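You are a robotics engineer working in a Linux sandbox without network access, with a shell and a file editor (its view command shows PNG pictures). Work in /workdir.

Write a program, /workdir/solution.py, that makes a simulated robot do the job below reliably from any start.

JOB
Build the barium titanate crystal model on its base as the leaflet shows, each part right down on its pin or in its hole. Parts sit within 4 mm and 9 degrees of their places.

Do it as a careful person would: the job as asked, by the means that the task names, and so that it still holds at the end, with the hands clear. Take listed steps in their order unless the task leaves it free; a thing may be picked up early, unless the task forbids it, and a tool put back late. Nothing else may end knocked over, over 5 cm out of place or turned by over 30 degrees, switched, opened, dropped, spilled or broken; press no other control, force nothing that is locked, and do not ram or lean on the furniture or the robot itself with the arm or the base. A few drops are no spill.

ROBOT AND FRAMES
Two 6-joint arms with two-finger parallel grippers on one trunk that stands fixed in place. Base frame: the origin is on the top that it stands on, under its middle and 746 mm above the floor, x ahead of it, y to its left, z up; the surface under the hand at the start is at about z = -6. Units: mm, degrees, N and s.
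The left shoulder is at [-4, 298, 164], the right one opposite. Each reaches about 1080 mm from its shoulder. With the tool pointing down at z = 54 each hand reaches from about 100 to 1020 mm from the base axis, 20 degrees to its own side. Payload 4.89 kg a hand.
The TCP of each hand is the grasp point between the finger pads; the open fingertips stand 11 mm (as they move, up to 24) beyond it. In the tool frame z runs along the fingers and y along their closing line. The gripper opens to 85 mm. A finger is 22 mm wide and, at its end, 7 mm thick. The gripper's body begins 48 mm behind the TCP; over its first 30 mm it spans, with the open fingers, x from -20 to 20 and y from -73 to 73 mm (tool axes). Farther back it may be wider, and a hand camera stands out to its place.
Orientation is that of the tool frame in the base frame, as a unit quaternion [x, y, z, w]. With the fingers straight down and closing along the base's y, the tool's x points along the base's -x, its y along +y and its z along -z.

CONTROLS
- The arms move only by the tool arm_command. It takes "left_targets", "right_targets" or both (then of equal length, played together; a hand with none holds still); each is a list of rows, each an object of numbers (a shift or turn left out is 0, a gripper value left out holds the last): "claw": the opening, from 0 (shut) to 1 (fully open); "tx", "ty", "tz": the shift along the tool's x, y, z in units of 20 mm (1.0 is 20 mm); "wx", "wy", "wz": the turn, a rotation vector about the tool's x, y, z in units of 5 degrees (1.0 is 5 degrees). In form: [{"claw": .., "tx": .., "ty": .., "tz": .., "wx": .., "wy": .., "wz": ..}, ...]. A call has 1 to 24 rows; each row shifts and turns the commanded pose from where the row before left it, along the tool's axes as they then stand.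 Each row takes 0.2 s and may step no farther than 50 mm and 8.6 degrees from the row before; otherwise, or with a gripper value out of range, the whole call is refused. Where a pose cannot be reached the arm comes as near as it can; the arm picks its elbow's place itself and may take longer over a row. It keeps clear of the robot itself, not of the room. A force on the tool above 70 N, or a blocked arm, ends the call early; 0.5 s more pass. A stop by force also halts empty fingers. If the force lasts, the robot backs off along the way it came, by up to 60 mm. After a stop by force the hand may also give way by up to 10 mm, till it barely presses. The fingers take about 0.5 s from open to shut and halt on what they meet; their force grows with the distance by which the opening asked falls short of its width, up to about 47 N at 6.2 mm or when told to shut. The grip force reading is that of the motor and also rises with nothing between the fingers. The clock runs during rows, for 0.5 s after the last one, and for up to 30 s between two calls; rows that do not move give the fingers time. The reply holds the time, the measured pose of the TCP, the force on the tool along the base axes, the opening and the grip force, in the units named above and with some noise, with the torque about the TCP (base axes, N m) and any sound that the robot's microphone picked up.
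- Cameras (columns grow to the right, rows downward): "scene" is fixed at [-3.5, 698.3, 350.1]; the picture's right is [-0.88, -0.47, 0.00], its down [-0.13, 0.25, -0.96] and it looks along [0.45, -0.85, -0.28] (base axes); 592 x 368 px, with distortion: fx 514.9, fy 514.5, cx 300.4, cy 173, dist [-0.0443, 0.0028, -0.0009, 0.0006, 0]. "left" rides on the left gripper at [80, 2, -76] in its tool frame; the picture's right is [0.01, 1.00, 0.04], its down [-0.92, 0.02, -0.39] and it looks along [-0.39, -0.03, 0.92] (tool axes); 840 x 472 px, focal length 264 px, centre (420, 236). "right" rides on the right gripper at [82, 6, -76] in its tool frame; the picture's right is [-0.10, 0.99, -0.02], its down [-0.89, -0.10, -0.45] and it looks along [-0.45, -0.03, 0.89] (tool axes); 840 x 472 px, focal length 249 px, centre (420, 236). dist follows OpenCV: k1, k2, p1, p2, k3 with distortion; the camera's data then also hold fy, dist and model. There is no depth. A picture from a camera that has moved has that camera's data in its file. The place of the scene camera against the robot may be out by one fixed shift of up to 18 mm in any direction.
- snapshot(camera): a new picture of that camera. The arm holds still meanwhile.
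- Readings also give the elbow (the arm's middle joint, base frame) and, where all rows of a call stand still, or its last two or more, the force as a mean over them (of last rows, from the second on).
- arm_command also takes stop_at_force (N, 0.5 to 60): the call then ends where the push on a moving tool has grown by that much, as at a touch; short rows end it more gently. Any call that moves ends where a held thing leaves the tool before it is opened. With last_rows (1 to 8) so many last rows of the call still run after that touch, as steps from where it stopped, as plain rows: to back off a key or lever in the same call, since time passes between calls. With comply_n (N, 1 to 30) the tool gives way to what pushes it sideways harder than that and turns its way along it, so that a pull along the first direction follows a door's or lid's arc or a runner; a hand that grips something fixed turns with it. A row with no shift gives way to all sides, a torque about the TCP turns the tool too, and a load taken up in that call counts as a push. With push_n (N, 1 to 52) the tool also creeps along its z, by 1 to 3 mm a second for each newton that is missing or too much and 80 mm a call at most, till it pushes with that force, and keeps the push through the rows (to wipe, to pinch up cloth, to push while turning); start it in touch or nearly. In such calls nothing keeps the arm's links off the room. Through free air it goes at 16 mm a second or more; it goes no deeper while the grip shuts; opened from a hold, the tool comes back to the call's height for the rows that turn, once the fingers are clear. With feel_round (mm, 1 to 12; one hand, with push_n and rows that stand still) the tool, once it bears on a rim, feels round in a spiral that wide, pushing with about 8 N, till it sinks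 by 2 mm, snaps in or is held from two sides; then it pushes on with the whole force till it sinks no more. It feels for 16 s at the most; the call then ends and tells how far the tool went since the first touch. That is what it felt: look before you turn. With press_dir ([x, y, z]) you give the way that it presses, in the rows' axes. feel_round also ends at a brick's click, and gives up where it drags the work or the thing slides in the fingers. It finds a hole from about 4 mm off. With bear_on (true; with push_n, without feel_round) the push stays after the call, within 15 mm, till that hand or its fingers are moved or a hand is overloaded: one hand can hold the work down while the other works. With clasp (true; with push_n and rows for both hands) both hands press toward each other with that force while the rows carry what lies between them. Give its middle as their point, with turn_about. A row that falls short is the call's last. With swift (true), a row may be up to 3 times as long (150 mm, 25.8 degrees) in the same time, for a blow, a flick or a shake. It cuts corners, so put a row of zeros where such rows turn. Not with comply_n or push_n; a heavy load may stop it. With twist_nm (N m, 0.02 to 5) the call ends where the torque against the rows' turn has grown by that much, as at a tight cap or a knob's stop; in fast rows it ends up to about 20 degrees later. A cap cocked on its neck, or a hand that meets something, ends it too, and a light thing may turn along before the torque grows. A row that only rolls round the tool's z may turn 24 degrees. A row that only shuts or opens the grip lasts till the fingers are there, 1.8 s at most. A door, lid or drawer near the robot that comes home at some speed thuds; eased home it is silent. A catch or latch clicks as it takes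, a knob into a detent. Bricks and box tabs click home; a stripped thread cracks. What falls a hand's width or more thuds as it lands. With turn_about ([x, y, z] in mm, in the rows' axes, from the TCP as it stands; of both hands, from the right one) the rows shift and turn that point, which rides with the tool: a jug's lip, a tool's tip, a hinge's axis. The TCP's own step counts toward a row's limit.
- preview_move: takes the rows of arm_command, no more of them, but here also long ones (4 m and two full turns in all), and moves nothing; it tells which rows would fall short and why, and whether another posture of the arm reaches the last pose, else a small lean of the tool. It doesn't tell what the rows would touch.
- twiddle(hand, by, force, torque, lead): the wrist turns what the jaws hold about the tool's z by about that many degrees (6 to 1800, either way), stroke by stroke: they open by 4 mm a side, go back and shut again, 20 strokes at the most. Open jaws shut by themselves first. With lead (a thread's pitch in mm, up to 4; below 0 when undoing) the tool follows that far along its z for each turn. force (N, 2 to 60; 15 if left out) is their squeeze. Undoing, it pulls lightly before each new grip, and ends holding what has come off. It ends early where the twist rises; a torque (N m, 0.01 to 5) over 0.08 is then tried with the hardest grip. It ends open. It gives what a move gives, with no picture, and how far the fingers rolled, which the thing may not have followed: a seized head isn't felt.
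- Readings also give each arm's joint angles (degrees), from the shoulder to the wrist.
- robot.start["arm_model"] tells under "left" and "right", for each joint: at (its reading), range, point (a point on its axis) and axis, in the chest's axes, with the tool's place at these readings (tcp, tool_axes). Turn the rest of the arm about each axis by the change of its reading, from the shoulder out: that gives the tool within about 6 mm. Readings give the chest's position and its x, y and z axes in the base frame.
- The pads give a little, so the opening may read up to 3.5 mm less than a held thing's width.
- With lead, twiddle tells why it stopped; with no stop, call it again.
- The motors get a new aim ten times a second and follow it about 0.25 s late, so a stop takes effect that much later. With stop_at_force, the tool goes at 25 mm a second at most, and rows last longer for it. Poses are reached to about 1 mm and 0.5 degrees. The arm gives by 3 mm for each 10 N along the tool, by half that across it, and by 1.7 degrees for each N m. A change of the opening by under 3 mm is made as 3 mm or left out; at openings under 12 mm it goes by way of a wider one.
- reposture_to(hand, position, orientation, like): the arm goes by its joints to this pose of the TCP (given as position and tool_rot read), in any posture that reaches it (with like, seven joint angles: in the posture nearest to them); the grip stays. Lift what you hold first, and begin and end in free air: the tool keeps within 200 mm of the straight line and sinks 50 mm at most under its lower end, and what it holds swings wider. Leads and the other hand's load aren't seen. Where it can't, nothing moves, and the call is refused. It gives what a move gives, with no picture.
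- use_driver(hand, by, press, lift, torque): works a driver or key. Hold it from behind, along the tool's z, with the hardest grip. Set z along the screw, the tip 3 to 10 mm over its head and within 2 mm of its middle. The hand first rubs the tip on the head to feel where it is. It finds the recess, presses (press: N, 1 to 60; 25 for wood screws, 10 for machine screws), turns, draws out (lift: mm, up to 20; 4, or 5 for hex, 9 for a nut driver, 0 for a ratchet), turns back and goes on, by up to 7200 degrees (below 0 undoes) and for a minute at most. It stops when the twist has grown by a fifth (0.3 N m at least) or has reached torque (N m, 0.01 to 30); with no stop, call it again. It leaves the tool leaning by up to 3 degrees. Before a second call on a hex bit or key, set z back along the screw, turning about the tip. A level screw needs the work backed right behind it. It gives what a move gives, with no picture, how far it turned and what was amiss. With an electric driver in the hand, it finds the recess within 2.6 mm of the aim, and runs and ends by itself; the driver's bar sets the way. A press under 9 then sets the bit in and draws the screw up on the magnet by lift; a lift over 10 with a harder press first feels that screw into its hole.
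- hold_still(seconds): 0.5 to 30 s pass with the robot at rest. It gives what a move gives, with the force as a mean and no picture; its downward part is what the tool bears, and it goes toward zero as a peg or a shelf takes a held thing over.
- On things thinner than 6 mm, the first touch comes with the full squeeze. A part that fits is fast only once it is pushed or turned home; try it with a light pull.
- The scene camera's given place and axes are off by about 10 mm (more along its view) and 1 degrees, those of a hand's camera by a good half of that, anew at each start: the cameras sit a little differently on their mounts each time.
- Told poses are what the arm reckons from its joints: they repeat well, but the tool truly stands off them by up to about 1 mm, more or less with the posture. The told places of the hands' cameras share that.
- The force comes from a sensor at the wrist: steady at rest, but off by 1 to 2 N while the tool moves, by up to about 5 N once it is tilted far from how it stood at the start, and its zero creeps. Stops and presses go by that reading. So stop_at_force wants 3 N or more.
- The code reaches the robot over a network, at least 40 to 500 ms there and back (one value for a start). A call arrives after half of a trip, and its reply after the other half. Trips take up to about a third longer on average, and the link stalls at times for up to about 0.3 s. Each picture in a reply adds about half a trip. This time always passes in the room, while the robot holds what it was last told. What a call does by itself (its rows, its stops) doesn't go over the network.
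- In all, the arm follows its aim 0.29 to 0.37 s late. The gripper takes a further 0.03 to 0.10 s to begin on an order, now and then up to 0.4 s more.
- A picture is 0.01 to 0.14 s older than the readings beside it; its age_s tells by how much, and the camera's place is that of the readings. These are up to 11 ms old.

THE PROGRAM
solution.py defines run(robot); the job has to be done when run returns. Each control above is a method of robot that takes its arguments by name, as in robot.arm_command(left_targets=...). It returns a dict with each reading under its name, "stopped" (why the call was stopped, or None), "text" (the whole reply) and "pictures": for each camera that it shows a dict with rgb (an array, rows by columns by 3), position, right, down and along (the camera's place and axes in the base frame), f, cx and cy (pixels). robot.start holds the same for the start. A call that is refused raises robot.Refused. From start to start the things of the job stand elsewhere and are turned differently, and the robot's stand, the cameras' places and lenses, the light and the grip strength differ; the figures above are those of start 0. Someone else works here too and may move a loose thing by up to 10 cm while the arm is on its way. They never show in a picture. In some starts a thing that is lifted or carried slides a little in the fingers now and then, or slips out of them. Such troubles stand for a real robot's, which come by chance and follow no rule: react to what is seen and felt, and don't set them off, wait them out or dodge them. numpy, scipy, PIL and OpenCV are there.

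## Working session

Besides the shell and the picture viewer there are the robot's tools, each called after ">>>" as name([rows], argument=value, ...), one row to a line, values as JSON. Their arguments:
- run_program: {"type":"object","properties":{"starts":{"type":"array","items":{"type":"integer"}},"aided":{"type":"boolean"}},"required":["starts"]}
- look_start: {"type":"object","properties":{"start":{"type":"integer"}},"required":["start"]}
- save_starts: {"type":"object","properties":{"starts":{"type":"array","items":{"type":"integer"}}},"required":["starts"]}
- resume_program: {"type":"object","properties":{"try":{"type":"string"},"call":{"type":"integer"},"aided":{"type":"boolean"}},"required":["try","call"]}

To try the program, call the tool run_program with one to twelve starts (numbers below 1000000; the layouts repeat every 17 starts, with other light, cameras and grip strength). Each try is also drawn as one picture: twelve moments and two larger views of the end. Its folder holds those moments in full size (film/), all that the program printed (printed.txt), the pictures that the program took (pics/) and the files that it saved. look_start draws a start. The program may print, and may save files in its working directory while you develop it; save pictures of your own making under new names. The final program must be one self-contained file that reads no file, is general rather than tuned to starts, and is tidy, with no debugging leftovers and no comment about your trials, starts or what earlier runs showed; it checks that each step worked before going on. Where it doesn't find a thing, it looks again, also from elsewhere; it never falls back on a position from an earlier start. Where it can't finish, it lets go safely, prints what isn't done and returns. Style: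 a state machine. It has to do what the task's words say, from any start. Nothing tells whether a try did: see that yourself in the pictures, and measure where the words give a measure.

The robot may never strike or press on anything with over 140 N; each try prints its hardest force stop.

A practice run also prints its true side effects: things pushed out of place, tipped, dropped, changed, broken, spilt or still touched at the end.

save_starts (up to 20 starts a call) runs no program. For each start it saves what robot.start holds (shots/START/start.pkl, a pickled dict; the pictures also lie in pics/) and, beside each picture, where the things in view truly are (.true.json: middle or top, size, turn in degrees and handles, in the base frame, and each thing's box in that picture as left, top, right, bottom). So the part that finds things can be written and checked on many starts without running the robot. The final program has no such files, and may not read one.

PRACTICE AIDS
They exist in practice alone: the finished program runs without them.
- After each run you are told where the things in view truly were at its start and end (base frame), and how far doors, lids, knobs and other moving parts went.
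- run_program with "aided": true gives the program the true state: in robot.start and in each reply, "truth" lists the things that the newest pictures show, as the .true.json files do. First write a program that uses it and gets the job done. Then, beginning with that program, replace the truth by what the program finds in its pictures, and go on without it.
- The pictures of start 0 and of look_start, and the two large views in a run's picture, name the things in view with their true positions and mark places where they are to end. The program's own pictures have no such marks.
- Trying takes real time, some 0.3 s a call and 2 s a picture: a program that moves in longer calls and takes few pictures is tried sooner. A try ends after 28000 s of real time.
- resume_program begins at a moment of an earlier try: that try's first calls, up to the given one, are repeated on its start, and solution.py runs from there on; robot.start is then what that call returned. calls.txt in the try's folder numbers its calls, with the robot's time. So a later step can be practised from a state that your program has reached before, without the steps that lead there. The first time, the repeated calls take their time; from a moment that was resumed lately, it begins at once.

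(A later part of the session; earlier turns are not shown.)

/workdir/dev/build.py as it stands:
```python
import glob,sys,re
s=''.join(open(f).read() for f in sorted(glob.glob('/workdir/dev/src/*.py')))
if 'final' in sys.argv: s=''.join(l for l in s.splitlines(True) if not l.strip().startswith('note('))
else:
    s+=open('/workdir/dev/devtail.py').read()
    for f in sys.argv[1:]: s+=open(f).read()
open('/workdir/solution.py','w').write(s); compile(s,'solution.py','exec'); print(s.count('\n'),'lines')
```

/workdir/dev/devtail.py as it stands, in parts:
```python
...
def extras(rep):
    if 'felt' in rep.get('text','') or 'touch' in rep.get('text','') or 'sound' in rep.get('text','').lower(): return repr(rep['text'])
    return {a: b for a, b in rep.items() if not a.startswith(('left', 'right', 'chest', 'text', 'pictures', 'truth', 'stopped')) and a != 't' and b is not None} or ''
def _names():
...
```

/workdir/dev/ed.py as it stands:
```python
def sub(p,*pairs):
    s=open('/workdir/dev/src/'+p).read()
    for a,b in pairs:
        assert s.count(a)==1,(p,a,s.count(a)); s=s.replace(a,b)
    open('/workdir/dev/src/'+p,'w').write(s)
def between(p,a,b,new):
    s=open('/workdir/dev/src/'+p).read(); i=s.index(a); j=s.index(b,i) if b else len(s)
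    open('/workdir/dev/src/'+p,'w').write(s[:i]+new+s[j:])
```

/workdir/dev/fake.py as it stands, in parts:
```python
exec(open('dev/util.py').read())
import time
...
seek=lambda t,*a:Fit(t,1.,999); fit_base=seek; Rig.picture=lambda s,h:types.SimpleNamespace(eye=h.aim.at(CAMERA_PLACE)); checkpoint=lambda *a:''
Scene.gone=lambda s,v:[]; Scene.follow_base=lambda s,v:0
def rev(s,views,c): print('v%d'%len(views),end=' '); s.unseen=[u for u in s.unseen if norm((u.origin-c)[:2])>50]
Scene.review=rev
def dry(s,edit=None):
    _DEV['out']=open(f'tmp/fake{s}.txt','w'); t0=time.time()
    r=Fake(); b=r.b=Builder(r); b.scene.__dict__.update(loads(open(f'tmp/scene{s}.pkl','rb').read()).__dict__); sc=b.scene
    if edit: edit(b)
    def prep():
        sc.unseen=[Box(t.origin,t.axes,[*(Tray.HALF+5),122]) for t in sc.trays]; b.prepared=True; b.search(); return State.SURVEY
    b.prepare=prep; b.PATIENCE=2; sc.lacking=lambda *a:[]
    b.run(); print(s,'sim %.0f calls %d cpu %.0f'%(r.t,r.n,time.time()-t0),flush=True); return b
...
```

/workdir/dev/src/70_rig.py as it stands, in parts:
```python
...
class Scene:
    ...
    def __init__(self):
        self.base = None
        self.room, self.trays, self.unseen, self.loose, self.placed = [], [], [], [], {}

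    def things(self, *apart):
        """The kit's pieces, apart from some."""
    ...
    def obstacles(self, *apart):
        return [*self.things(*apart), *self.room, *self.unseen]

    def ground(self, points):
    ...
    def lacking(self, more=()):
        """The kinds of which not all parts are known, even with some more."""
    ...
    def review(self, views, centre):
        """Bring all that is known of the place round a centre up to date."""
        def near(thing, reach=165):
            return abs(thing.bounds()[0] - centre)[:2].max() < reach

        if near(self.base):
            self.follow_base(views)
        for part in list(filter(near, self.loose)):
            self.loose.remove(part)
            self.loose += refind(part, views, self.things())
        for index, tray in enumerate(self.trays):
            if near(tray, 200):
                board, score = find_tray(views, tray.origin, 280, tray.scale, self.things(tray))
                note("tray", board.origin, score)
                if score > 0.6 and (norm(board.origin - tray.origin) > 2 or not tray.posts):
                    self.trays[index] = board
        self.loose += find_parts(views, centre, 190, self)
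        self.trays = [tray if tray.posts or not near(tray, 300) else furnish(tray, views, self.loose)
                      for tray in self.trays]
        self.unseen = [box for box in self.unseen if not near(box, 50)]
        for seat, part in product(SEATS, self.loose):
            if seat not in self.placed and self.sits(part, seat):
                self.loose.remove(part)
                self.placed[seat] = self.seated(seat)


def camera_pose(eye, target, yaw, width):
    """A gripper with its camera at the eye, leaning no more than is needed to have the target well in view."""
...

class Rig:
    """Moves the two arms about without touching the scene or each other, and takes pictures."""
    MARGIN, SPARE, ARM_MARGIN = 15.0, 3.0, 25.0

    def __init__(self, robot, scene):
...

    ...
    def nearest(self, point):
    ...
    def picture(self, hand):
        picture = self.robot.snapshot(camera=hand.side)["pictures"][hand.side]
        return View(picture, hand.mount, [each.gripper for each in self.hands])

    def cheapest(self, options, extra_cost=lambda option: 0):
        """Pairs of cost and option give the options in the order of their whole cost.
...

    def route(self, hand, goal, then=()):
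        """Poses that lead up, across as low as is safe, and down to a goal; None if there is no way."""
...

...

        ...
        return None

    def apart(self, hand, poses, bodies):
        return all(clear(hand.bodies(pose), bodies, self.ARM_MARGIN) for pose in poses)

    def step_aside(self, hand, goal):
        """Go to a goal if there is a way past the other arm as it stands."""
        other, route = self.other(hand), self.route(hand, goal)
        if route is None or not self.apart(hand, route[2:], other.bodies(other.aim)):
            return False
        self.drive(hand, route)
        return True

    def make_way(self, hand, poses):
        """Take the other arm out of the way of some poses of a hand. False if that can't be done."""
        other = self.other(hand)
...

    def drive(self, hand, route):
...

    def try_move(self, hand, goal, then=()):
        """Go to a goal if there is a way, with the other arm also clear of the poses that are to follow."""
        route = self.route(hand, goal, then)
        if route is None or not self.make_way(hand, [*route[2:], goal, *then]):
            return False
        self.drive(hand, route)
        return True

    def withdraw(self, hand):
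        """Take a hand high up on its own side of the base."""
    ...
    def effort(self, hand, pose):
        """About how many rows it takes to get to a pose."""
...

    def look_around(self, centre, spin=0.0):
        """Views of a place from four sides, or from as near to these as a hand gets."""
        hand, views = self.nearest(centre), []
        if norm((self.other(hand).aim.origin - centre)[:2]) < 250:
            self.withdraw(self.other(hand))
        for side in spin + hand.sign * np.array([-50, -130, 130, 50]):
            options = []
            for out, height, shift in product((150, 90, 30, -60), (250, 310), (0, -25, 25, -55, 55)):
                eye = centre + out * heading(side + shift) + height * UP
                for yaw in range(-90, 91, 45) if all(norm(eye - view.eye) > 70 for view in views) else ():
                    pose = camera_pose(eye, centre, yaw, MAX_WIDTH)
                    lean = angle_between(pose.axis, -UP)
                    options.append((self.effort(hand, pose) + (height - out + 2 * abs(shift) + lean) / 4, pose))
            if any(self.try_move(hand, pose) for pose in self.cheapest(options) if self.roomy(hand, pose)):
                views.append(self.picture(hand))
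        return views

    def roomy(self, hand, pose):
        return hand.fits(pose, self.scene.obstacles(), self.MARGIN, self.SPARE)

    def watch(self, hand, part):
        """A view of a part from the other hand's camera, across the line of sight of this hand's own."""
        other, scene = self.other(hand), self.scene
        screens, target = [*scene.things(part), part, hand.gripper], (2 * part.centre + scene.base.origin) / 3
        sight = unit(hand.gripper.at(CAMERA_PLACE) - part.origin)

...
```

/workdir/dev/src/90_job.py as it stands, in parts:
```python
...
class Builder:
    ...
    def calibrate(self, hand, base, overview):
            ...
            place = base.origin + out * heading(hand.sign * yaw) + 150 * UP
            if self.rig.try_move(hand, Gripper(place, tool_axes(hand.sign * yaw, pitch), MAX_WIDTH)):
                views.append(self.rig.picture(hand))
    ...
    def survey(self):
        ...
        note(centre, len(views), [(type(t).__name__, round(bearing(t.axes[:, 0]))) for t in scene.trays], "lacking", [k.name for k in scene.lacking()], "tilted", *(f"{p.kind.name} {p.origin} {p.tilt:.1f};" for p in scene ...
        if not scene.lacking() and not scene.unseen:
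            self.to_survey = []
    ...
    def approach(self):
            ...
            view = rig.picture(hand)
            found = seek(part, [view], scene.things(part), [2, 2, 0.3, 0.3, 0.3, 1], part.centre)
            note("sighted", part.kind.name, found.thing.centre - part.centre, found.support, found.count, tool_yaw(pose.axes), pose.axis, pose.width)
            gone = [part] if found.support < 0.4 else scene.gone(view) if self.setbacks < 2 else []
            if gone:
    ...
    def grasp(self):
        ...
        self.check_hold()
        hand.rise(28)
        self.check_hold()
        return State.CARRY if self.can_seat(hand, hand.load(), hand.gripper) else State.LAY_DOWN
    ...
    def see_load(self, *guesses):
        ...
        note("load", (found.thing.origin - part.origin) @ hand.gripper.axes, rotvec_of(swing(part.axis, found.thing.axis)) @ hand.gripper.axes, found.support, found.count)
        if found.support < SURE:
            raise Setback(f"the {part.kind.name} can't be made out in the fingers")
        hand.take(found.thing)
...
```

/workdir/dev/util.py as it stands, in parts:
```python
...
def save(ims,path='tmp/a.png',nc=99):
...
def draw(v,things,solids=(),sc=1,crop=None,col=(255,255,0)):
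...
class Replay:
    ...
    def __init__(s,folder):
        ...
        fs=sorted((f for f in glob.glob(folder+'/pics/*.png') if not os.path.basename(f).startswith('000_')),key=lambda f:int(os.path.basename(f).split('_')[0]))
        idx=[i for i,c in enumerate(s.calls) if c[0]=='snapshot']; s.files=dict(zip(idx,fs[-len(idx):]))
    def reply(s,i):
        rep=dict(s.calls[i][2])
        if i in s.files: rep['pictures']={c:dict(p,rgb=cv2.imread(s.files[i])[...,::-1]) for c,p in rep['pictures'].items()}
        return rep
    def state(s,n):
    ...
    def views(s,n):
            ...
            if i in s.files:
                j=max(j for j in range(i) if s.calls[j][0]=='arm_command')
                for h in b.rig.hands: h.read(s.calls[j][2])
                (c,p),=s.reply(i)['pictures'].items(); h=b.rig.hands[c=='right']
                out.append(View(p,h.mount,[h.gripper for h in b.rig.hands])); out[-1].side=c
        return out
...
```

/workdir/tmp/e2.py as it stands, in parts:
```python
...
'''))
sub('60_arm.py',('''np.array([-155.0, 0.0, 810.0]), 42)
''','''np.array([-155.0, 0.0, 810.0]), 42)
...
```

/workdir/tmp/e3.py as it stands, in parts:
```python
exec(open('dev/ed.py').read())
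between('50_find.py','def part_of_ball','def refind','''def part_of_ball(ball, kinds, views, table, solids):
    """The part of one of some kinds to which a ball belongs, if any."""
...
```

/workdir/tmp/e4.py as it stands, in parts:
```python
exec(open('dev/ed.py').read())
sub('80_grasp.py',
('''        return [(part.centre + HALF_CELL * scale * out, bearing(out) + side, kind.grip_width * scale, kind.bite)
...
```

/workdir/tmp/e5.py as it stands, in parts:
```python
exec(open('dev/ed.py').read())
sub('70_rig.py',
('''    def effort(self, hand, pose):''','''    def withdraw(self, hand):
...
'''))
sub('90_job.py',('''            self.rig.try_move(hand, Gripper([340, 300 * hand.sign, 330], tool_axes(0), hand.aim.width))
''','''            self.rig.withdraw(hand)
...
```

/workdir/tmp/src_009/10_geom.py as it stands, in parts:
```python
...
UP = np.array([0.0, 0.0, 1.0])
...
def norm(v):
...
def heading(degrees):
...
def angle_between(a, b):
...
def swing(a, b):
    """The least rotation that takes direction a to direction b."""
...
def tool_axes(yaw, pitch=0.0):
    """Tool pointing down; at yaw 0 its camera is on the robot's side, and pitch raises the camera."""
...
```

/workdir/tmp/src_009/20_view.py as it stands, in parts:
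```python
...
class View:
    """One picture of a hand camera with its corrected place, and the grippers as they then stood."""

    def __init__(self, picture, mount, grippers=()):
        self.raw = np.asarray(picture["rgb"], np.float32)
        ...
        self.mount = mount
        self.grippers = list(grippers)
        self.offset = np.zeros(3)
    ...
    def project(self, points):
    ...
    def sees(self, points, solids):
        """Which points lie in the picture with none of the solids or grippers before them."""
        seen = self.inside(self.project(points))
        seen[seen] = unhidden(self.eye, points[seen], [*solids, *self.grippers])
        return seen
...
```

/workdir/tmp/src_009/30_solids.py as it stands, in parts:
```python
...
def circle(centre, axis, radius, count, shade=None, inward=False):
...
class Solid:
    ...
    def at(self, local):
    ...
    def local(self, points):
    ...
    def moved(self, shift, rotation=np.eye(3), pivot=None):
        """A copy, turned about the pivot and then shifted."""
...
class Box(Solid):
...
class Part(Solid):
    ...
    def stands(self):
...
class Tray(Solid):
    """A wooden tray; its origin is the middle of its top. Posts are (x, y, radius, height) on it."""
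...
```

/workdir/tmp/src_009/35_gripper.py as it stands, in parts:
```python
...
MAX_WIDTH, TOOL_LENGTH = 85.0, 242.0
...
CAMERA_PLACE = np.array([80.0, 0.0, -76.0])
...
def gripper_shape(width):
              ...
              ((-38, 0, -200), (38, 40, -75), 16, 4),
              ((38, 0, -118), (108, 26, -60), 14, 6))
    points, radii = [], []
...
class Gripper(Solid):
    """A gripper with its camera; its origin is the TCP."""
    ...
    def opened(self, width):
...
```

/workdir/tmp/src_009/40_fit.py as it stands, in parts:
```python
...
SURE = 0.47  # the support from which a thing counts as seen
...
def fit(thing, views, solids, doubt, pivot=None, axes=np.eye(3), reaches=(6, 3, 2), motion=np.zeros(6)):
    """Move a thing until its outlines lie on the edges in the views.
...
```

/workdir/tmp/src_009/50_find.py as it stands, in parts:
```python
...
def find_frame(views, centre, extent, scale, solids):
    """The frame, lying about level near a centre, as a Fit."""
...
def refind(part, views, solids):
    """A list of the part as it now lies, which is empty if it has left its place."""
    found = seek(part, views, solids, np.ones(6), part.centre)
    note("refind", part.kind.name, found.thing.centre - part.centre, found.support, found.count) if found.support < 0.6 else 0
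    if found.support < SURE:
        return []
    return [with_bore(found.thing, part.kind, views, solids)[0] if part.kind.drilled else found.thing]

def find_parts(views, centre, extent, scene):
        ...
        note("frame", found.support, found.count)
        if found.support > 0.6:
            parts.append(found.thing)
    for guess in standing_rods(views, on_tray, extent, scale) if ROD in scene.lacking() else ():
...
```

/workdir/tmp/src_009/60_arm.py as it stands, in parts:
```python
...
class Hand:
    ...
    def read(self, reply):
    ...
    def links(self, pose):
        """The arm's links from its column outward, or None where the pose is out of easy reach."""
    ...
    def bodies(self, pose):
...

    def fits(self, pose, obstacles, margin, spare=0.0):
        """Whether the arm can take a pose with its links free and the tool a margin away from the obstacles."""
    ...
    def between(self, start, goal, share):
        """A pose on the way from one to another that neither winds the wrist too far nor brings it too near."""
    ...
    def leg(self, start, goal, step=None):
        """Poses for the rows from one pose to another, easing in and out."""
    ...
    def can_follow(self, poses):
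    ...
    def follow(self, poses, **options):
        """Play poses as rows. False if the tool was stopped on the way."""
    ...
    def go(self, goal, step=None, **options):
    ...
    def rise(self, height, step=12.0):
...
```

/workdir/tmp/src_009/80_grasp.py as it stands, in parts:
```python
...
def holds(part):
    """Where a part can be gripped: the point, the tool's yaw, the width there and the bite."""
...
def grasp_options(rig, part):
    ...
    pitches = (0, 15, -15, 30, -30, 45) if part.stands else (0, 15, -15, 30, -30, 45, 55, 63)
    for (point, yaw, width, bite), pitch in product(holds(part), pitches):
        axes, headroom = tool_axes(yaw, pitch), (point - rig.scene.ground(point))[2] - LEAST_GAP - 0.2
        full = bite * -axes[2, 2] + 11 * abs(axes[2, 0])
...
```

>>> run_program(starts=[7])

```text
start 7: the program ran to its end; ended at 22 s after 11 calls; force stops 0; side effects: none; picture: runs/011_start7/film.png
truly, at the start (base frame, mm): crystal model base middle [345.0, 10.0, 10.0], turned -87.0 degrees; green ball middle [400.0, -366.0, 18.0], turned 104.0 degrees; green ball middle [353.0, -343.0, 18.0], turned -136.0 degrees; corner rod middle [408.0, 347.0, 57.0], turned -58.0 degrees; green ball middle [432.0, -266.0, 18.0], turned 173.0 degrees; green ball middle [340.0, -292.0, 18.0], turned 95.0 degrees; corner rod middle [378.0, 337.0, 57.0], turned 64.0 degrees; green ball middle [405.0, -218.0, 18.0], turned 95.0 degrees; green ball middle [335.0, -224.0, 18.0], turned -172.0 degrees; corner rod middle [295.0, 349.0, 57.0], turned -126.0 degrees; green ball middle [380.0, -138.0, 18.0], turned -104.0 degrees; green ball middle [322.0, -174.0, 18.0], turned -80.0 degrees; corner rod middle [236.0, 377.0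, 57.0], turned -3.0 degrees; stalked red ball middle [430.0, 417.0, 47.0], turned 89.0 degrees; stalked red ball middle [371.0, 419.0, 47.0], turned 89.0 degrees; stalked red ball middle [294.0, 405.0, 45.0], turned 178.0 degrees
truly, at the end (base frame, mm): crystal model base middle [345.0, 10.0, 10.0], turned -87.0 degrees; green ball middle [400.0, -366.0, 18.0], turned 104.0 degrees; green ball middle [353.0, -343.0, 18.0], turned -136.0 degrees; corner rod middle [408.0, 347.0, 57.0], turned -58.0 degrees; green ball middle [432.0, -266.0, 18.0], turned 173.0 degrees; green ball middle [340.0, -292.0, 18.0], turned 95.0 degrees; corner rod middle [378.0, 337.0, 57.0], turned 64.0 degrees; green ball middle [405.0, -218.0, 18.0], turned 95.0 degrees; green ball middle [335.0, -224.0, 18.0], turned -172.0 degrees; corner rod middle [295.0, 349.0, 57.0], turned -126.0 degrees; green ball middle [380.0, -138.0, 18.0], turned -104.0 degrees; green ball middle [322.0, -174.0, 18.0], turned -80.0 degrees; corner rod middle [236.0, 377.0, 57.0], turned -3.0 degrees; stalked red ball middle [430.0, 417.0, 47.0], turned 89.0 degrees; stalked red ball middle [371.0, 419.0, 47.0], turned 89.0 degrees; stalked red ball middle [294.0, 405.0, 45.0], turned 178.0 degrees
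```

```bash
cd /workdir && python dev/build.py && cat > tmp/t.py <<'E'
exec(open('dev/util.py').read())
R=Replay('runs/011_start7'); b=Replay('runs/010_start7').state(3); ims=[]
for i,c in enumerate(R.calls):
    if c[0]=='arm_command':
        for h in b.rig.hands: h.read(c[2])
    elif c[0]=='snapshot':
        (s,p),=R.reply(i)['pictures'].items(); v=View(p,b.rig.hands[0].mount); g=b.rig.hands[1].gripper
        im=cv2.resize((255*(v.rgb/255).clip(0,1)**.5).astype(np.uint8),None,fx=2,fy=2)
        for p in (v.project(g.at(g.points[(g.points[:,2]<-45)]))*2).astype(int): cv2.circle(im,tuple(p),1,(255,255,0),-1)
        for q in ([-53.5,-15,-98],[-53.8,7.7,-98]): cv2.circle(im,tuple((v.project(g.at(q))*2).astype(int)),3,(255,0,0),-1)
        u,w=(v.project(g.at([10,0,-110]))*2).astype(int); im=np.pad(im,((330,330),(260,260),(0,0)))
        ims.append(im[w:w+660,u:u+520][::-1,::-1])
save(ims)
E
python tmp/t.py
```

```text
1962 lines
```

View /workdir/tmp/a.png

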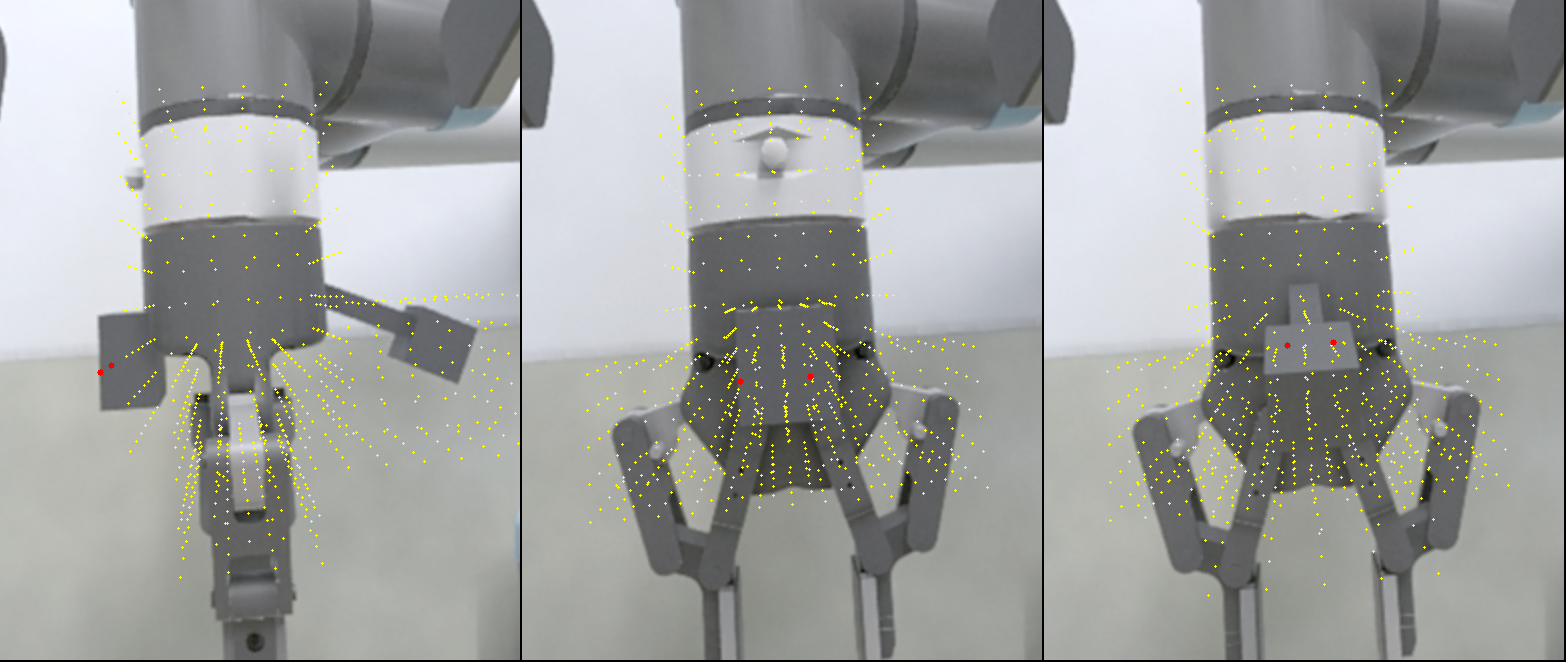

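```bash
cd /workdir; grep -v preview runs/010_start2/out.txt | grep -m1 -A14 "sighted corner" | cut -c1-180; grep -v preview runs/010_start2/out.txt | awk -F'[][]' '$2>=3318 && $2<=3334' | grep -E "left|right" | cut -c1-160
```

```text
[1895] sighted corner rod [ 0.16  0.02 -0.  ] 0.65 107 0.00 [ 0.  0. -1.] 28.38
[1895] neighbours sq0.82 co0.60 co0.64 co0.64
[1895] == GRASP 11 #108 cpu 307
[1896] right 12 t 1191.50 [ 433.65 -353.68   99.69] err [ 0.75 -0.52  0.31] [ 0.07 -0.09  0.01] F [ 1.4 -1.   0.5] w 28.90 None {'head pan, tilt': [-3.0, 63.1]}
[1897] right 2 t 1193.20 [ 433.88 -353.84   99.78] err [ 0.62 -0.36  0.32] [-0.29 -0.06  0.  ] F [ 1.1 -0.7  0.2] w 11.80 None {'head pan, tilt': [-3.0, 63.1]}
[1898] right 5 t 1195.20 [ 434.06 -353.95  127.88] err [ 0.14 -0.25  0.02] [-0.2  -0.05  0.  ] F [ 1.2 -0.5 -0.8] w 11.80 None {'head pan, tilt': [-3.0, 63.1]}
[1898] == CARRY 11 #109 cpu 307
[2110] == LAY_DOWN 11 #110 cpu 343
[2112] right 6 t 1268.50 [ 392.92 -404.4   135.33] err [-0.32 -0.2  -0.33] [ 0.05 -0.09  0.  ] F [ 1.4 -0.4 -0.9] w 11.80 None {'head pan, tilt': [-3.0, 63.1]}
[2113] right 17 t 1272.80 [ 392.92 -404.4    96.33] err [ 0.38 -0.2   3.47] [ 0.05 -0.09  0.  ] F [ 1.3 -0.9  0.9] w 11.80 stopped in row 17 (right hand): the force on the tool cha
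[2113] depth0 [ 0.38 -0.2   0.47]
[2114] right 2 t 1274.30 [ 393.3 -404.6   99.8] err [ 0.  -0.1  0. ] [ 0.  0. -0.] F [ 1.6 -0.9  0.4] w 28.90 None {'head pan, tilt': [-3.0, 63.1]}
[2115] right 5 t 1276.10 [ 393.3  -404.63  154.8 ] err [-0.6   0.33 -0.3 ] [ 0. -0. -0.] F [ 0.8  0.  -0.6] w 28.90 None {'head pan, tilt': [-3.0, 63.1]}
[2115] == SURVEY 11 #111 cpu 344
[2117] right 6 t 1278.60 [ 480.81 -257.25  163.89] err [-0.71  0.55 -0.59] [-0.09  0.05  0.19] F [ 0.9 -0.7  0.2] w 85.00 None {'head pan, tilt': [-3.0, 63.1]}
[3318] left 7 t 1856.00 [450.11 171.88 101.62] err [ 0.29  0.62 -0.12] [ 0.11 -0.27  0.01] F [-1.1 -0.2  1.2] w 20.00 None {'head pan, tilt': [-3.0, 63.1]}
[3321] right 17 t 1861.20 [408.12  35.02 123.54] err [ 0.28 -0.02  3.26] [-0.04 -0.32  0.03] F [0.5 0.6 1.5] w 11.50 stopped in row 17 (right hand): the force o
[3323] left 3 t 1864.00 [451.36 177.59  98.11] err [0.44 0.41 0.09] [-0.08 -0.03  0.09] F [-1.  -0.6  1.6] w 20.00 None {'head pan, tilt': [-3.0, 63.1]}
[3326] right 2 t 1866.30 [408.4  35.  126.8] err [0. 0. 0.] [-0. -0.  0.] F [0.9 1.  0.3] w 28.10 None {'head pan, tilt': [-3.0, 63.1]}
[3327] right 5 t 1868.20 [408.4  35.  181.8] err [-0.1 -0.4 -0.3] [ 0. -0.  0.] F [0.7 1.  0.3] w 28.10 None {'head pan, tilt': [-3.0, 63.1]}
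[3329] left 8 t 1872.00 [406.64 211.54 110.06] err [ 0.26  0.26 -0.06] [ 0.03 -0.22  0.11] F [-0.4 -0.6  0.5] w 20.00 None {'head pan, tilt': [-3.0, 63.1]}
[3333] right 11 t 1876.10 [ 446.03 -339.24  170.13] err [-0.33 -0.06  0.07] [ 0.34  0.23 -0.  ] F [ 1.1  1.3 -0.1] w 28.10 None {'head pan, tilt': [-3.0, 63.1]}
```

```bash
cd /workdir && grep -v preview runs/010_start2/out.txt | awk -F'[][]' '$2>=3000 && $2<=3317' | grep -E "sighted|neigh|GRASP|CARRY|\] right" | tail -11 | sed 's/{.*//' | cut -c1-150
```

```text
[3301] right 19 t 1825.20 [ 412.61 -391.81  248.87] err [0.19 0.61 0.53] [-0.4   0.22  0.11] F [0.5 0.8 0.1] w 85.00 None 
[3304] right 8 t 1828.20 [ 582.51 -322.76  178.99] err [ 0.59  0.26 -0.19] [-0.24  0.08 -0.16] F [ 0.7  0.7 -0.1] w 85.00 None 
[3307] right 12 t 1834.00 [ 387.05 -396.34  168.91] err [-0.15 -0.36  0.09] [ 0.21  0.14 -0.18] F [1.2 1.  0.6] w 28.50 None 
[3308] sighted corner rod [ 0.38  0.18 -0.01] 0.70 103 15.00 [ 0.  0. -1.] 28.38
[3308] == GRASP 11 #138 cpu 548
[3309] right 12 t 1838.80 [ 387.43 -396.17   99.65] err [ 0.27 -0.63 -0.25] [ 0.19  0.15 -0.09] F [0.4 0.7 0.6] w 28.50 None 
[3310] right 2 t 1840.20 [ 387.51 -396.36   99.58] err [ 0.19 -0.54 -0.28] [-0.09  0.07 -0.06] F [ 1.3 -0.1  0.6] w 11.50 None 
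[3311] right 5 t 1842.10 [ 387.57 -396.52  127.49] err [-0.17 -0.28  0.31] [ 0.05  0.07 -0.04] F [ 0.7  0.6 -0.5] w 11.50 None 
[3311] == CARRY 11 #139 cpu 548
[3315] right 24 t 1850.70 [407.77  34.6  232.76] err [-0.27  0.4  -0.46] [-0.09  0.13  0.07] F [0.8 1.  0. ] w 11.50 None 
[3316] right 4 t 1852.30 [407.77  34.6  160.54] err [-0.07  0.   -0.04] [-0.09  0.13  0.07] F [0.5 0.4 0. ] w 11.50 None 
```

```bash
cd /workdir && grep -E "\] tray \[ *[0-9.]+ +-|sighted corner|== LAY" runs/010_start2/out.txt | sed -n '1,60p' | grep -v "LAY_DOWN [59]" | cut -c1-62 | paste - - - | head -14; for s in 0 7 8 12 14; do grep -E "sighted (corner|stalk|blue|square)" runs/010_start$s/out.txt | sed -E 's/.*sighted (..)[a-z ]*\[ *([-0-9.]+) +([-0-9.]+).*/\1 \2,\3/' | tr '\n' ';' | cut -c1-420; echo; done
```

```text
[76] tray [ 358.4  -300.64    4.99] 0.88	[390] tray [ 358.24 -300.71    4.99] 0.84	[622] tray [ 358.47 -300.88    4.99] 0.84
[870] tray [ 357.94 -300.29    4.99] 0.82	[1061] tray [ 358.27 -300.56    4.99] 0.83	[1293] tray [ 358.21 -300.05    4.99] 0.83
[1554] tray [ 357.96 -300.1     4.99] 0.83	[1747] tray [ 358.33 -300.1     4.99] 0.85	[1895] sighted corner rod [ 0.16  0.02 -0.  ] 0.65 107 0.00 [ 
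[2110] == LAY_DOWN 11 #110 cpu 343	[2127] tray [ 358.56 -300.33    4.99] 0.86	[2130] sighted corner rod [ 0.11  0.05 -0.01] 0.56 105 0.00 [ 
[2345] == LAY_DOWN 11 #115 cpu 384	[2362] tray [ 358.9  -300.8     4.99] 0.74	[2365] sighted corner rod [-0.04  0.41 -0.  ] 0.66 104 0.00 [ 
[2580] == LAY_DOWN 11 #120 cpu 424	[2597] tray [ 358.63 -300.65    4.99] 0.88	[2600] sighted corner rod [-0.26  0.04 -0.01] 0.69 104 -30.00 
[2816] == LAY_DOWN 11 #125 cpu 465	[2833] tray [ 358.78 -300.63    4.99] 0.86	[2836] sighted corner rod [ 0.21 -0.09  0.  ] 0.70 105 15.00 [
[3050] == LAY_DOWN 11 #130 cpu 506	[3069] tray [ 358.73 -300.69    4.99] 0.87	[3072] sighted corner rod [-0.29 -0.   -0.01] 0.71 106 -15.00 
[3288] == LAY_DOWN 11 #135 cpu 545	[3305] tray [ 358.4  -300.63    4.99] 0.87	[3308] sighted corner rod [ 0.38  0.18 -0.01] 0.70 103 15.00 [
[3334] sighted corner rod [-1.38  3.2  -0.01] 0.74 104 0.00 [ 	[3347] tray [ 357.29 -297.27    4.99] 0.86	[3350] sighted corner rod [-0.01  0.29 -0.01] 0.72 103 0.00 [ 
[3371] sighted corner rod [ 0.12  0.49 -0.01] 0.62 104 0.00 [ 	[3393] sighted corner rod [-0.7   3.32 -0.01] 0.79 105 30.00 [	[3406] tray [ 357.52 -297.05    4.99] 0.88
[3409] sighted corner rod [ 0.3   0.04 -0.02] 0.78 103 30.00 [		
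st 0.07,0.2;st 0.34,-0.05;st 0.18,-0.06;st -0.02,-0.29;st 0.04,0.16;st 0.03,0.02;bl -0.01,-0.28;bl -0.09,-0.11;bl 0.22,0.07;bl -0.21,-0.09;bl 0.32,-0.07;bl -0.16,-0.16;bl -0.04,0.05;co -0.56,0.19;co -0.25,-0.49;co 0.05,-0.1;co -0.01,-0.11;co -0.04,-0.16;co -0.22,-0.2;

st 0.06,-0.12;st 0.51,-0.5;st 0.61,-0.24;st -0.28,-0.75;bl 0.13,-0.03;bl -0.47,0.34;co 0.42,0.27;co 0.68,-0.1;co 0.66,0.24;co 0.52,-0.44;co 0.01,-0.44;sq -0.01,0.62;sq -0.21,0.49;

st 0.68,-0.;st -0.17,-0.28;st -0.42,-0.79;st 0.55,-0.08;bl -0.19,0.07;bl 0.28,-0.08;co 0.53,-0.36;co 0.31,0.28;co 0.53,-0.25;co -6.56,1.83;co 0.26,0.2;co 0.36,2.65;

st 0.41,0.47;st 0.2,-0.01;st 0.88,-0.14;st -0.1,0.12;st 0.23,0.45;st 0.21,0.53;st -0.02,0.;st 0.34,-0.63;st 0.46,-0.18;st 0.42,-0.01;bl -0.16,0.67;bl -0.24,0.29;bl -0.05,0.36;bl 0.03,0.16;bl 0.33,0.04;bl -0.09,0.24;co 0.19,-0.2;co 0.4,0.2;co 0.13,0.21;co -0.45,0.28;co -0.02,-0.02;co 2.62,-0.25;sq -0.02,-1.09;sq -0.13,0.12;

st 1.15,0.53;st 1.1,0.19;st 0.91,0.4;st 0.89,-0.29;bl -0.03,0.09;bl 0.15,-0.43;bl -0.3,-0.09;bl 0.39,-0.17;co 0.54,-0.06;co -0.21,0.45;co 0.11,0.15;co 0.13,0.28;sq -0.16,-0.36;sq 0.03,0.06;
```

```bash
cd /workdir && cat > tmp/e6.py <<'E'
exec(open('dev/ed.py').read())
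sub('35_gripper.py',('''              ((38, 0, -118), (108, 26, -60), 14, 6))''','''              ((-58, 0, -180), (-28, 19, -83), 10, 3),
              ((38, 0, -118), (108, 26, -60), 14, 6))'''))
sub('20_view.py',
('''with its corrected place, and the grippers as they then stood."""''','''with its corrected place, and the robot's bodies as they then stood."""'''),
('mount, grippers=()):','mount, bodies=()):'),('self.grippers = list(grippers)','self.bodies = list(bodies)'),
('none of the solids or grippers before them','neither the solids nor the robot before them'),('*self.grippers]','*self.bodies]'))
between('70_rig.py','    def route(self, hand, goal','    def apart(','''    def routes(self, hand, goal):
        """Lists of poses that lead up, across as low as is safe, and down to a goal: direct, then by a detour."""
        obstacles, start, wide = self.scene.obstacles(), hand.aim, max(hand.aim.width, goal.width)
        shunned = [*obstacles, *self.scene.doubtful()]
        if not hand.fits(goal, obstacles, 0, self.SPARE):
            return

        def free(poses):
            return all(hand.fits(pose.opened(wide), shunned, self.MARGIN) for pose in poses)

        heights = max(start.origin[2], goal.origin[2]) + np.array([0, 25, 50, 80, 110, 150, 200, 270])
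        levels = [[pose.moved((height - pose.origin[2]) * UP) for pose in (start, goal)] for height in heights]
        for detour in (False, True):
            for first, last in filter(free, [[start, goal], *levels]):
                middle = hand.between(first, last, 0.5)
                hub = middle.moved((hand.foot + [340, -170 * hand.sign, 0] - middle.wrist) * [1, 1, 0])
                crossing = hand.leg(first, hub) + hand.leg(hub, last) if detour else hand.leg(first, last)
                descent = hand.leg(last, goal)
                if free(crossing) and all(hand.fits(pose, obstacles, 1.5) for pose in descent):
                    yield [*hand.leg(start, first), *crossing, *descent] or [goal]
                    break

''')
between('70_rig.py','    def step_aside','    def make_way','''    def step_aside(self, hand, goal):
        """Go to a goal if there is a way past the other arm as it stands."""
        other = self.other(hand)
        for route in self.routes(hand, goal):
            if self.apart(hand, route[2:], other.bodies(other.aim)) and hand.can_follow(route):
                self.drive(hand, route)
                return True
        return False

''')
between('70_rig.py','    def try_move','    def withdraw','''    def try_move(self, hand, goal, then=()):
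        """Go to a goal if there is a way to it and on through the poses that are to follow."""
        for route in self.routes(hand, goal):
            if self.make_way(hand, [*route[2:], goal, *then]) and hand.can_follow([*route, *then]):
                self.drive(hand, route)
                return True
        return False

''')
between('70_rig.py','    def look_around','    def watch','''    def look_around(self, centre, spin=0.0):
        """Views of a place from four sides, or from as near to these as a hand gets, that cover it all over."""
        hand, views = self.nearest(centre), []
        if norm((self.other(hand).aim.origin - centre)[:2]) < 250:
            self.withdraw(self.other(hand))
        points = centre + np.array(list(product((-110, -40, 40, 110), (-125, -45, 45, 125), (5, 95))))
        wanted = np.ones(len(points))
        for side in spin + hand.sign * np.array([-50, -130, 130, 50]):
            options = []
            for out, height, shift in product((210, 150, 90, 30, -60), (260, 320), (0, -25, 25, -55, 55)):
                eye = centre + out * heading(side + shift) + height * UP
                for yaw in range(-90, 91, 30) if all(norm(eye - view.eye) > 70 for view in views) else ():
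                    pose = camera_pose(eye, centre + 30 * UP, yaw, MAX_WIDTH)
                    awkward = height + abs(out - 160) + 2 * abs(shift) + angle_between(pose.axis, -UP)
                    missed = wanted @ ~framed(pose, points) / wanted.sum()
                    options.append((self.effort(hand, pose) + awkward / 4 + 120 * missed, pose))
            if any(self.try_move(hand, pose) for pose in self.cheapest(options) if self.roomy(hand, pose)):
                views.append(self.picture(hand))
                wanted[framed(hand.aim, points)] /= 2
        return views

    def roomy(self, hand, pose):
        return hand.fits(pose, [*self.scene.obstacles(), *self.scene.doubtful()], self.MARGIN, self.SPARE)

''')
sub('70_rig.py',
('''class Rig:''','''def framed(pose, points):
    """Which points the camera of a gripper has in view, clear of its fingers."""
    x, y, z = (pose.local(points) - CAMERA_PLACE).T
    return (x < 0.22 * z) & (x > -0.72 * z) & (abs(y) < 1.2 * z)


class Rig:'''),
('''self.room, self.trays, self.unseen, self.loose, self.placed = [], [], [], [], {}''','''self.room, self.trays, self.loose, self.placed = [], [], [], {}'''),
('''        return [*self.things(*apart), *self.room, *self.unseen]
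''','''        return [*self.things(*apart), *self.room]

    def doubtful(self):
        """The space over the trays, as long as a part may stand there unseen."""
        return [Box(tray.origin, tray.axes, [*(Tray.HALF + 5), 122]) for tray in self.trays if self.lacking()]
'''),
('''        self.unseen = [box for box in self.unseen if not near(box, 50)]
''',''),
('''[each.gripper for each in self.hands])''','''[body for each in self.hands for body in each.silhouette()])'''),
('''        self.trays = [tray if tray.posts or not near(tray, 300) else''','''        self.trays = [tray if tray.posts or not near(tray, 200) else'''))
sub('60_arm.py',('''    def fits(self''','''    def silhouette(self):
        """The gripper and the links as they stand."""
        return [self.gripper, *(self.links(self.gripper) or [])]

    def fits(self'''))
sub('50_find.py',
('''    """A list of the part as it now lies, which is empty if it has left its place."""
    found = seek(part, views, solids, np.ones(6), part.centre)''','''    """A list of the part as it now lies, which is empty only if the views show that it has left its place."""
    found = seek(part, views, solids, [2, 2, 1, 2, 2, 1], part.centre)'''),
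('''        return []
    return [with_bore''','''        return [part] if found.support > 0.3 or found.count < 80 else []
    return [with_bore'''),
('''    if found.support < SURE:
        return [part]''','''    if found.support < SURE or found.count < 80:
        return [part]'''))
sub('80_grasp.py',
('''    for (point, yaw, width, bite), pitch in product(holds(part), pitches):
        axes, headroom = tool_axes(yaw, pitch), (point''','''    lean = swing(UP, part.axis if part.stands and part.kind.flank else UP)
    for (point, yaw, width, bite), pitch in product(holds(part), pitches):
        axes, headroom = lean @ tool_axes(yaw, pitch), (point'''))
sub('90_job.py',
('if not scene.lacking() and not scene.unseen:','if not scene.lacking():'),
('''            found = seek(part, [view], scene.things(part), [2, 2, 0.3, 0.3, 0.3, 1], part.centre)
''','''            lean = 1.5 if part.stands and part.kind.shafts else 0.3
            found = seek(part, [view], scene.things(part), [2, 2, 0.3, lean, lean, 1], part.centre)
'''),
('found.support < 0.4 else scene.gone','found.support < 0.33 else scene.gone'),
('''        hand.rise(28)
''','''        hand.go(hand.aim.moved(28 * (part.axis if part.stands and part.kind.shafts else UP)), 12)
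'''),
('''            if self.rig.try_move(hand, Gripper(place, tool_axes(hand.sign * yaw, pitch), MAX_WIDTH)):''',
'''            pose = Gripper(place, tool_axes(hand.sign * yaw, pitch), MAX_WIDTH)
            if self.rig.roomy(hand, pose) and self.rig.try_move(hand, pose):'''))
E
python tmp/e6.py; sed -i "s/s.unseen=\[u for u in s.unseen if norm((u.origin-c)\[:2\])>50\]/s.n=getattr(s,'n',0)+1/; s/sc.unseen=\[Box(t.origin,t.axes,\[\*(Tray.HALF+5),122\]) for t in sc.trays\]; //; s/sc.lacking=lambda \*a:\[\]/sc.lacking=lambda *a:[ROD]*(getattr(sc,'n',0)<2)/" dev/fake.py
sed -i 's/\[h.gripper for h in b.rig.hands\]/[x for h in b.rig.hands for x in h.silhouette()]/' dev/util.py
sed -i "s/'chest', 'text', 'pictures', 'truth', 'stopped'/'chest', 'head', 'text', 'pictures', 'truth', 'stopped'/" dev/devtail.py
cat > tmp/t.py <<'E'
exec(open('dev/util.py').read())
note=lambda *a:0
R=Replay('runs/010_start7')
for n in (1,4):
    vs=R.views(n); sc=R.state(n+1).scene; tr=sc.trays[0]; sol=[t for t in sc.things() if not isinstance(t,Frame)]
    f=find_frame(vs,tr.origin+17*UP,250,tr.scale,sol); print(f.support,f.count,tr.local(f.thing.origin),f.thing.tilt)
    for k in range(2):
        f=seek(f.thing,vs,sol,[2,2,2,2,2,1.5]); print('  ',f.support,f.count,tr.local(f.thing.origin),f.thing.tilt,[round(fit(f.thing,[v],sol,np.zeros(6),reaches=(2,)).support,2) for v in vs])
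    if n==1: save([draw(v,[f.thing],sol,sc=2,crop=(f.thing.centre,230,220)) for v in vs])
E
python tmp/t.py
```

```text
0.5292652552926526 803 [  3.44 -62.34  11.94] 0.6852984178523617
   0.5584577114427861 804 [  3.41 -62.42  11.67] 0.48717708156547423 [np.float64(0.64), np.float64(0.5), np.float64(0.52), np.float64(0.63)]
   0.5534825870646766 804 [  3.42 -62.41  11.7 ] 0.5141896598915557 [np.float64(0.64), np.float64(0.48), np.float64(0.51), np.float64(0.63)]
0.6416430594900849 706 [  4.15 -62.21  13.07] 2.239561345548796
   0.637906647807638 707 [  4.16 -62.21  13.08] 2.2710250408820447 [np.float64(0.82), np.float64(0.55), np.float64(0.55), np.float64(0.74)]
   0.637906647807638 707 [  4.16 -62.21  13.09] 2.2712200075273006 [np.float64(0.82), np.float64(0.55), np.float64(0.55), np.float64(0.74)]
```

View /workdir/tmp/a.png

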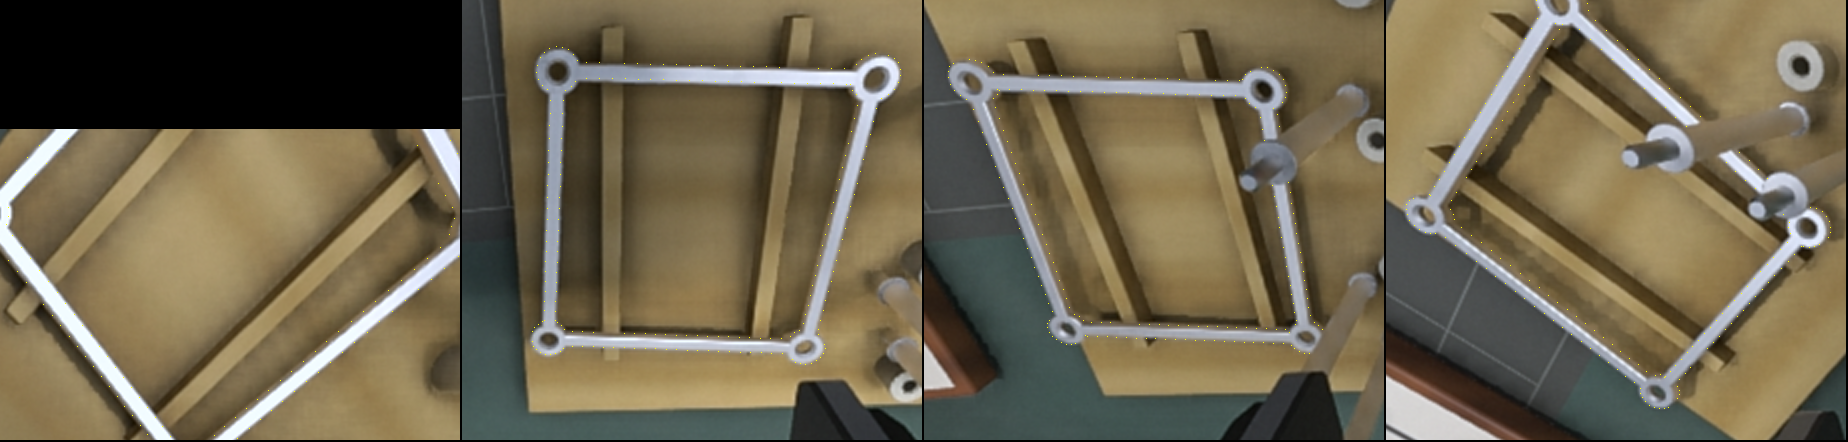

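```bash
cd /workdir && python - <<'E'
exec(open('dev/ed.py').read())
sub('50_find.py',('''        if found.support > 0.6:
            parts.append(found.thing)''','''        if found.support > SURE and found.count > 300:
            parts.append(found.thing)'''))
E
grep -E "== SURVEY|lacking" runs/010_start0/out.txt | grep -A1 -E "#15[67] " | cut -c1-60; grep -E "== SURVEY|lacking" runs/010_start8/out.txt | grep -A1 -E "#14[01] " | cut -c1-60; cat > tmp/t.py <<'E'
exec(open('dev/util.py').read())
ims=[]
for run,n,c in (('010_start0',157,[262,-455,9]),('010_start8',141,[328,-377,19])):
    R=Replay('runs/'+run); ims+=[draw(v,[],sc=2,crop=(c,190,170)) for v in R.views(n)]
save(ims,nc=4); print(cv2.__version__)
E
python tmp/t.py
```

```text
[3041] == SURVEY 14 #156 cpu 542
[3055] [312.11 171.79   3.92] 4 [('BallTray', 0), ('RodTray'
[3055] == SURVEY 14 #157 cpu 547
[3067] [ 341.46 -351.01    3.92] 4 [('BallTray', 0), ('RodTr
[1263] == SURVEY 14 #140 cpu 251
[1277] [330.4  126.14   3.91] 4 [('BallTray', 4), ('RodTray'
[1277] == SURVEY 14 #141 cpu 255
[1292] [ 288.   -408.37    3.91] 4 [('BallTray', 4), ('RodTr
4.12.0
```

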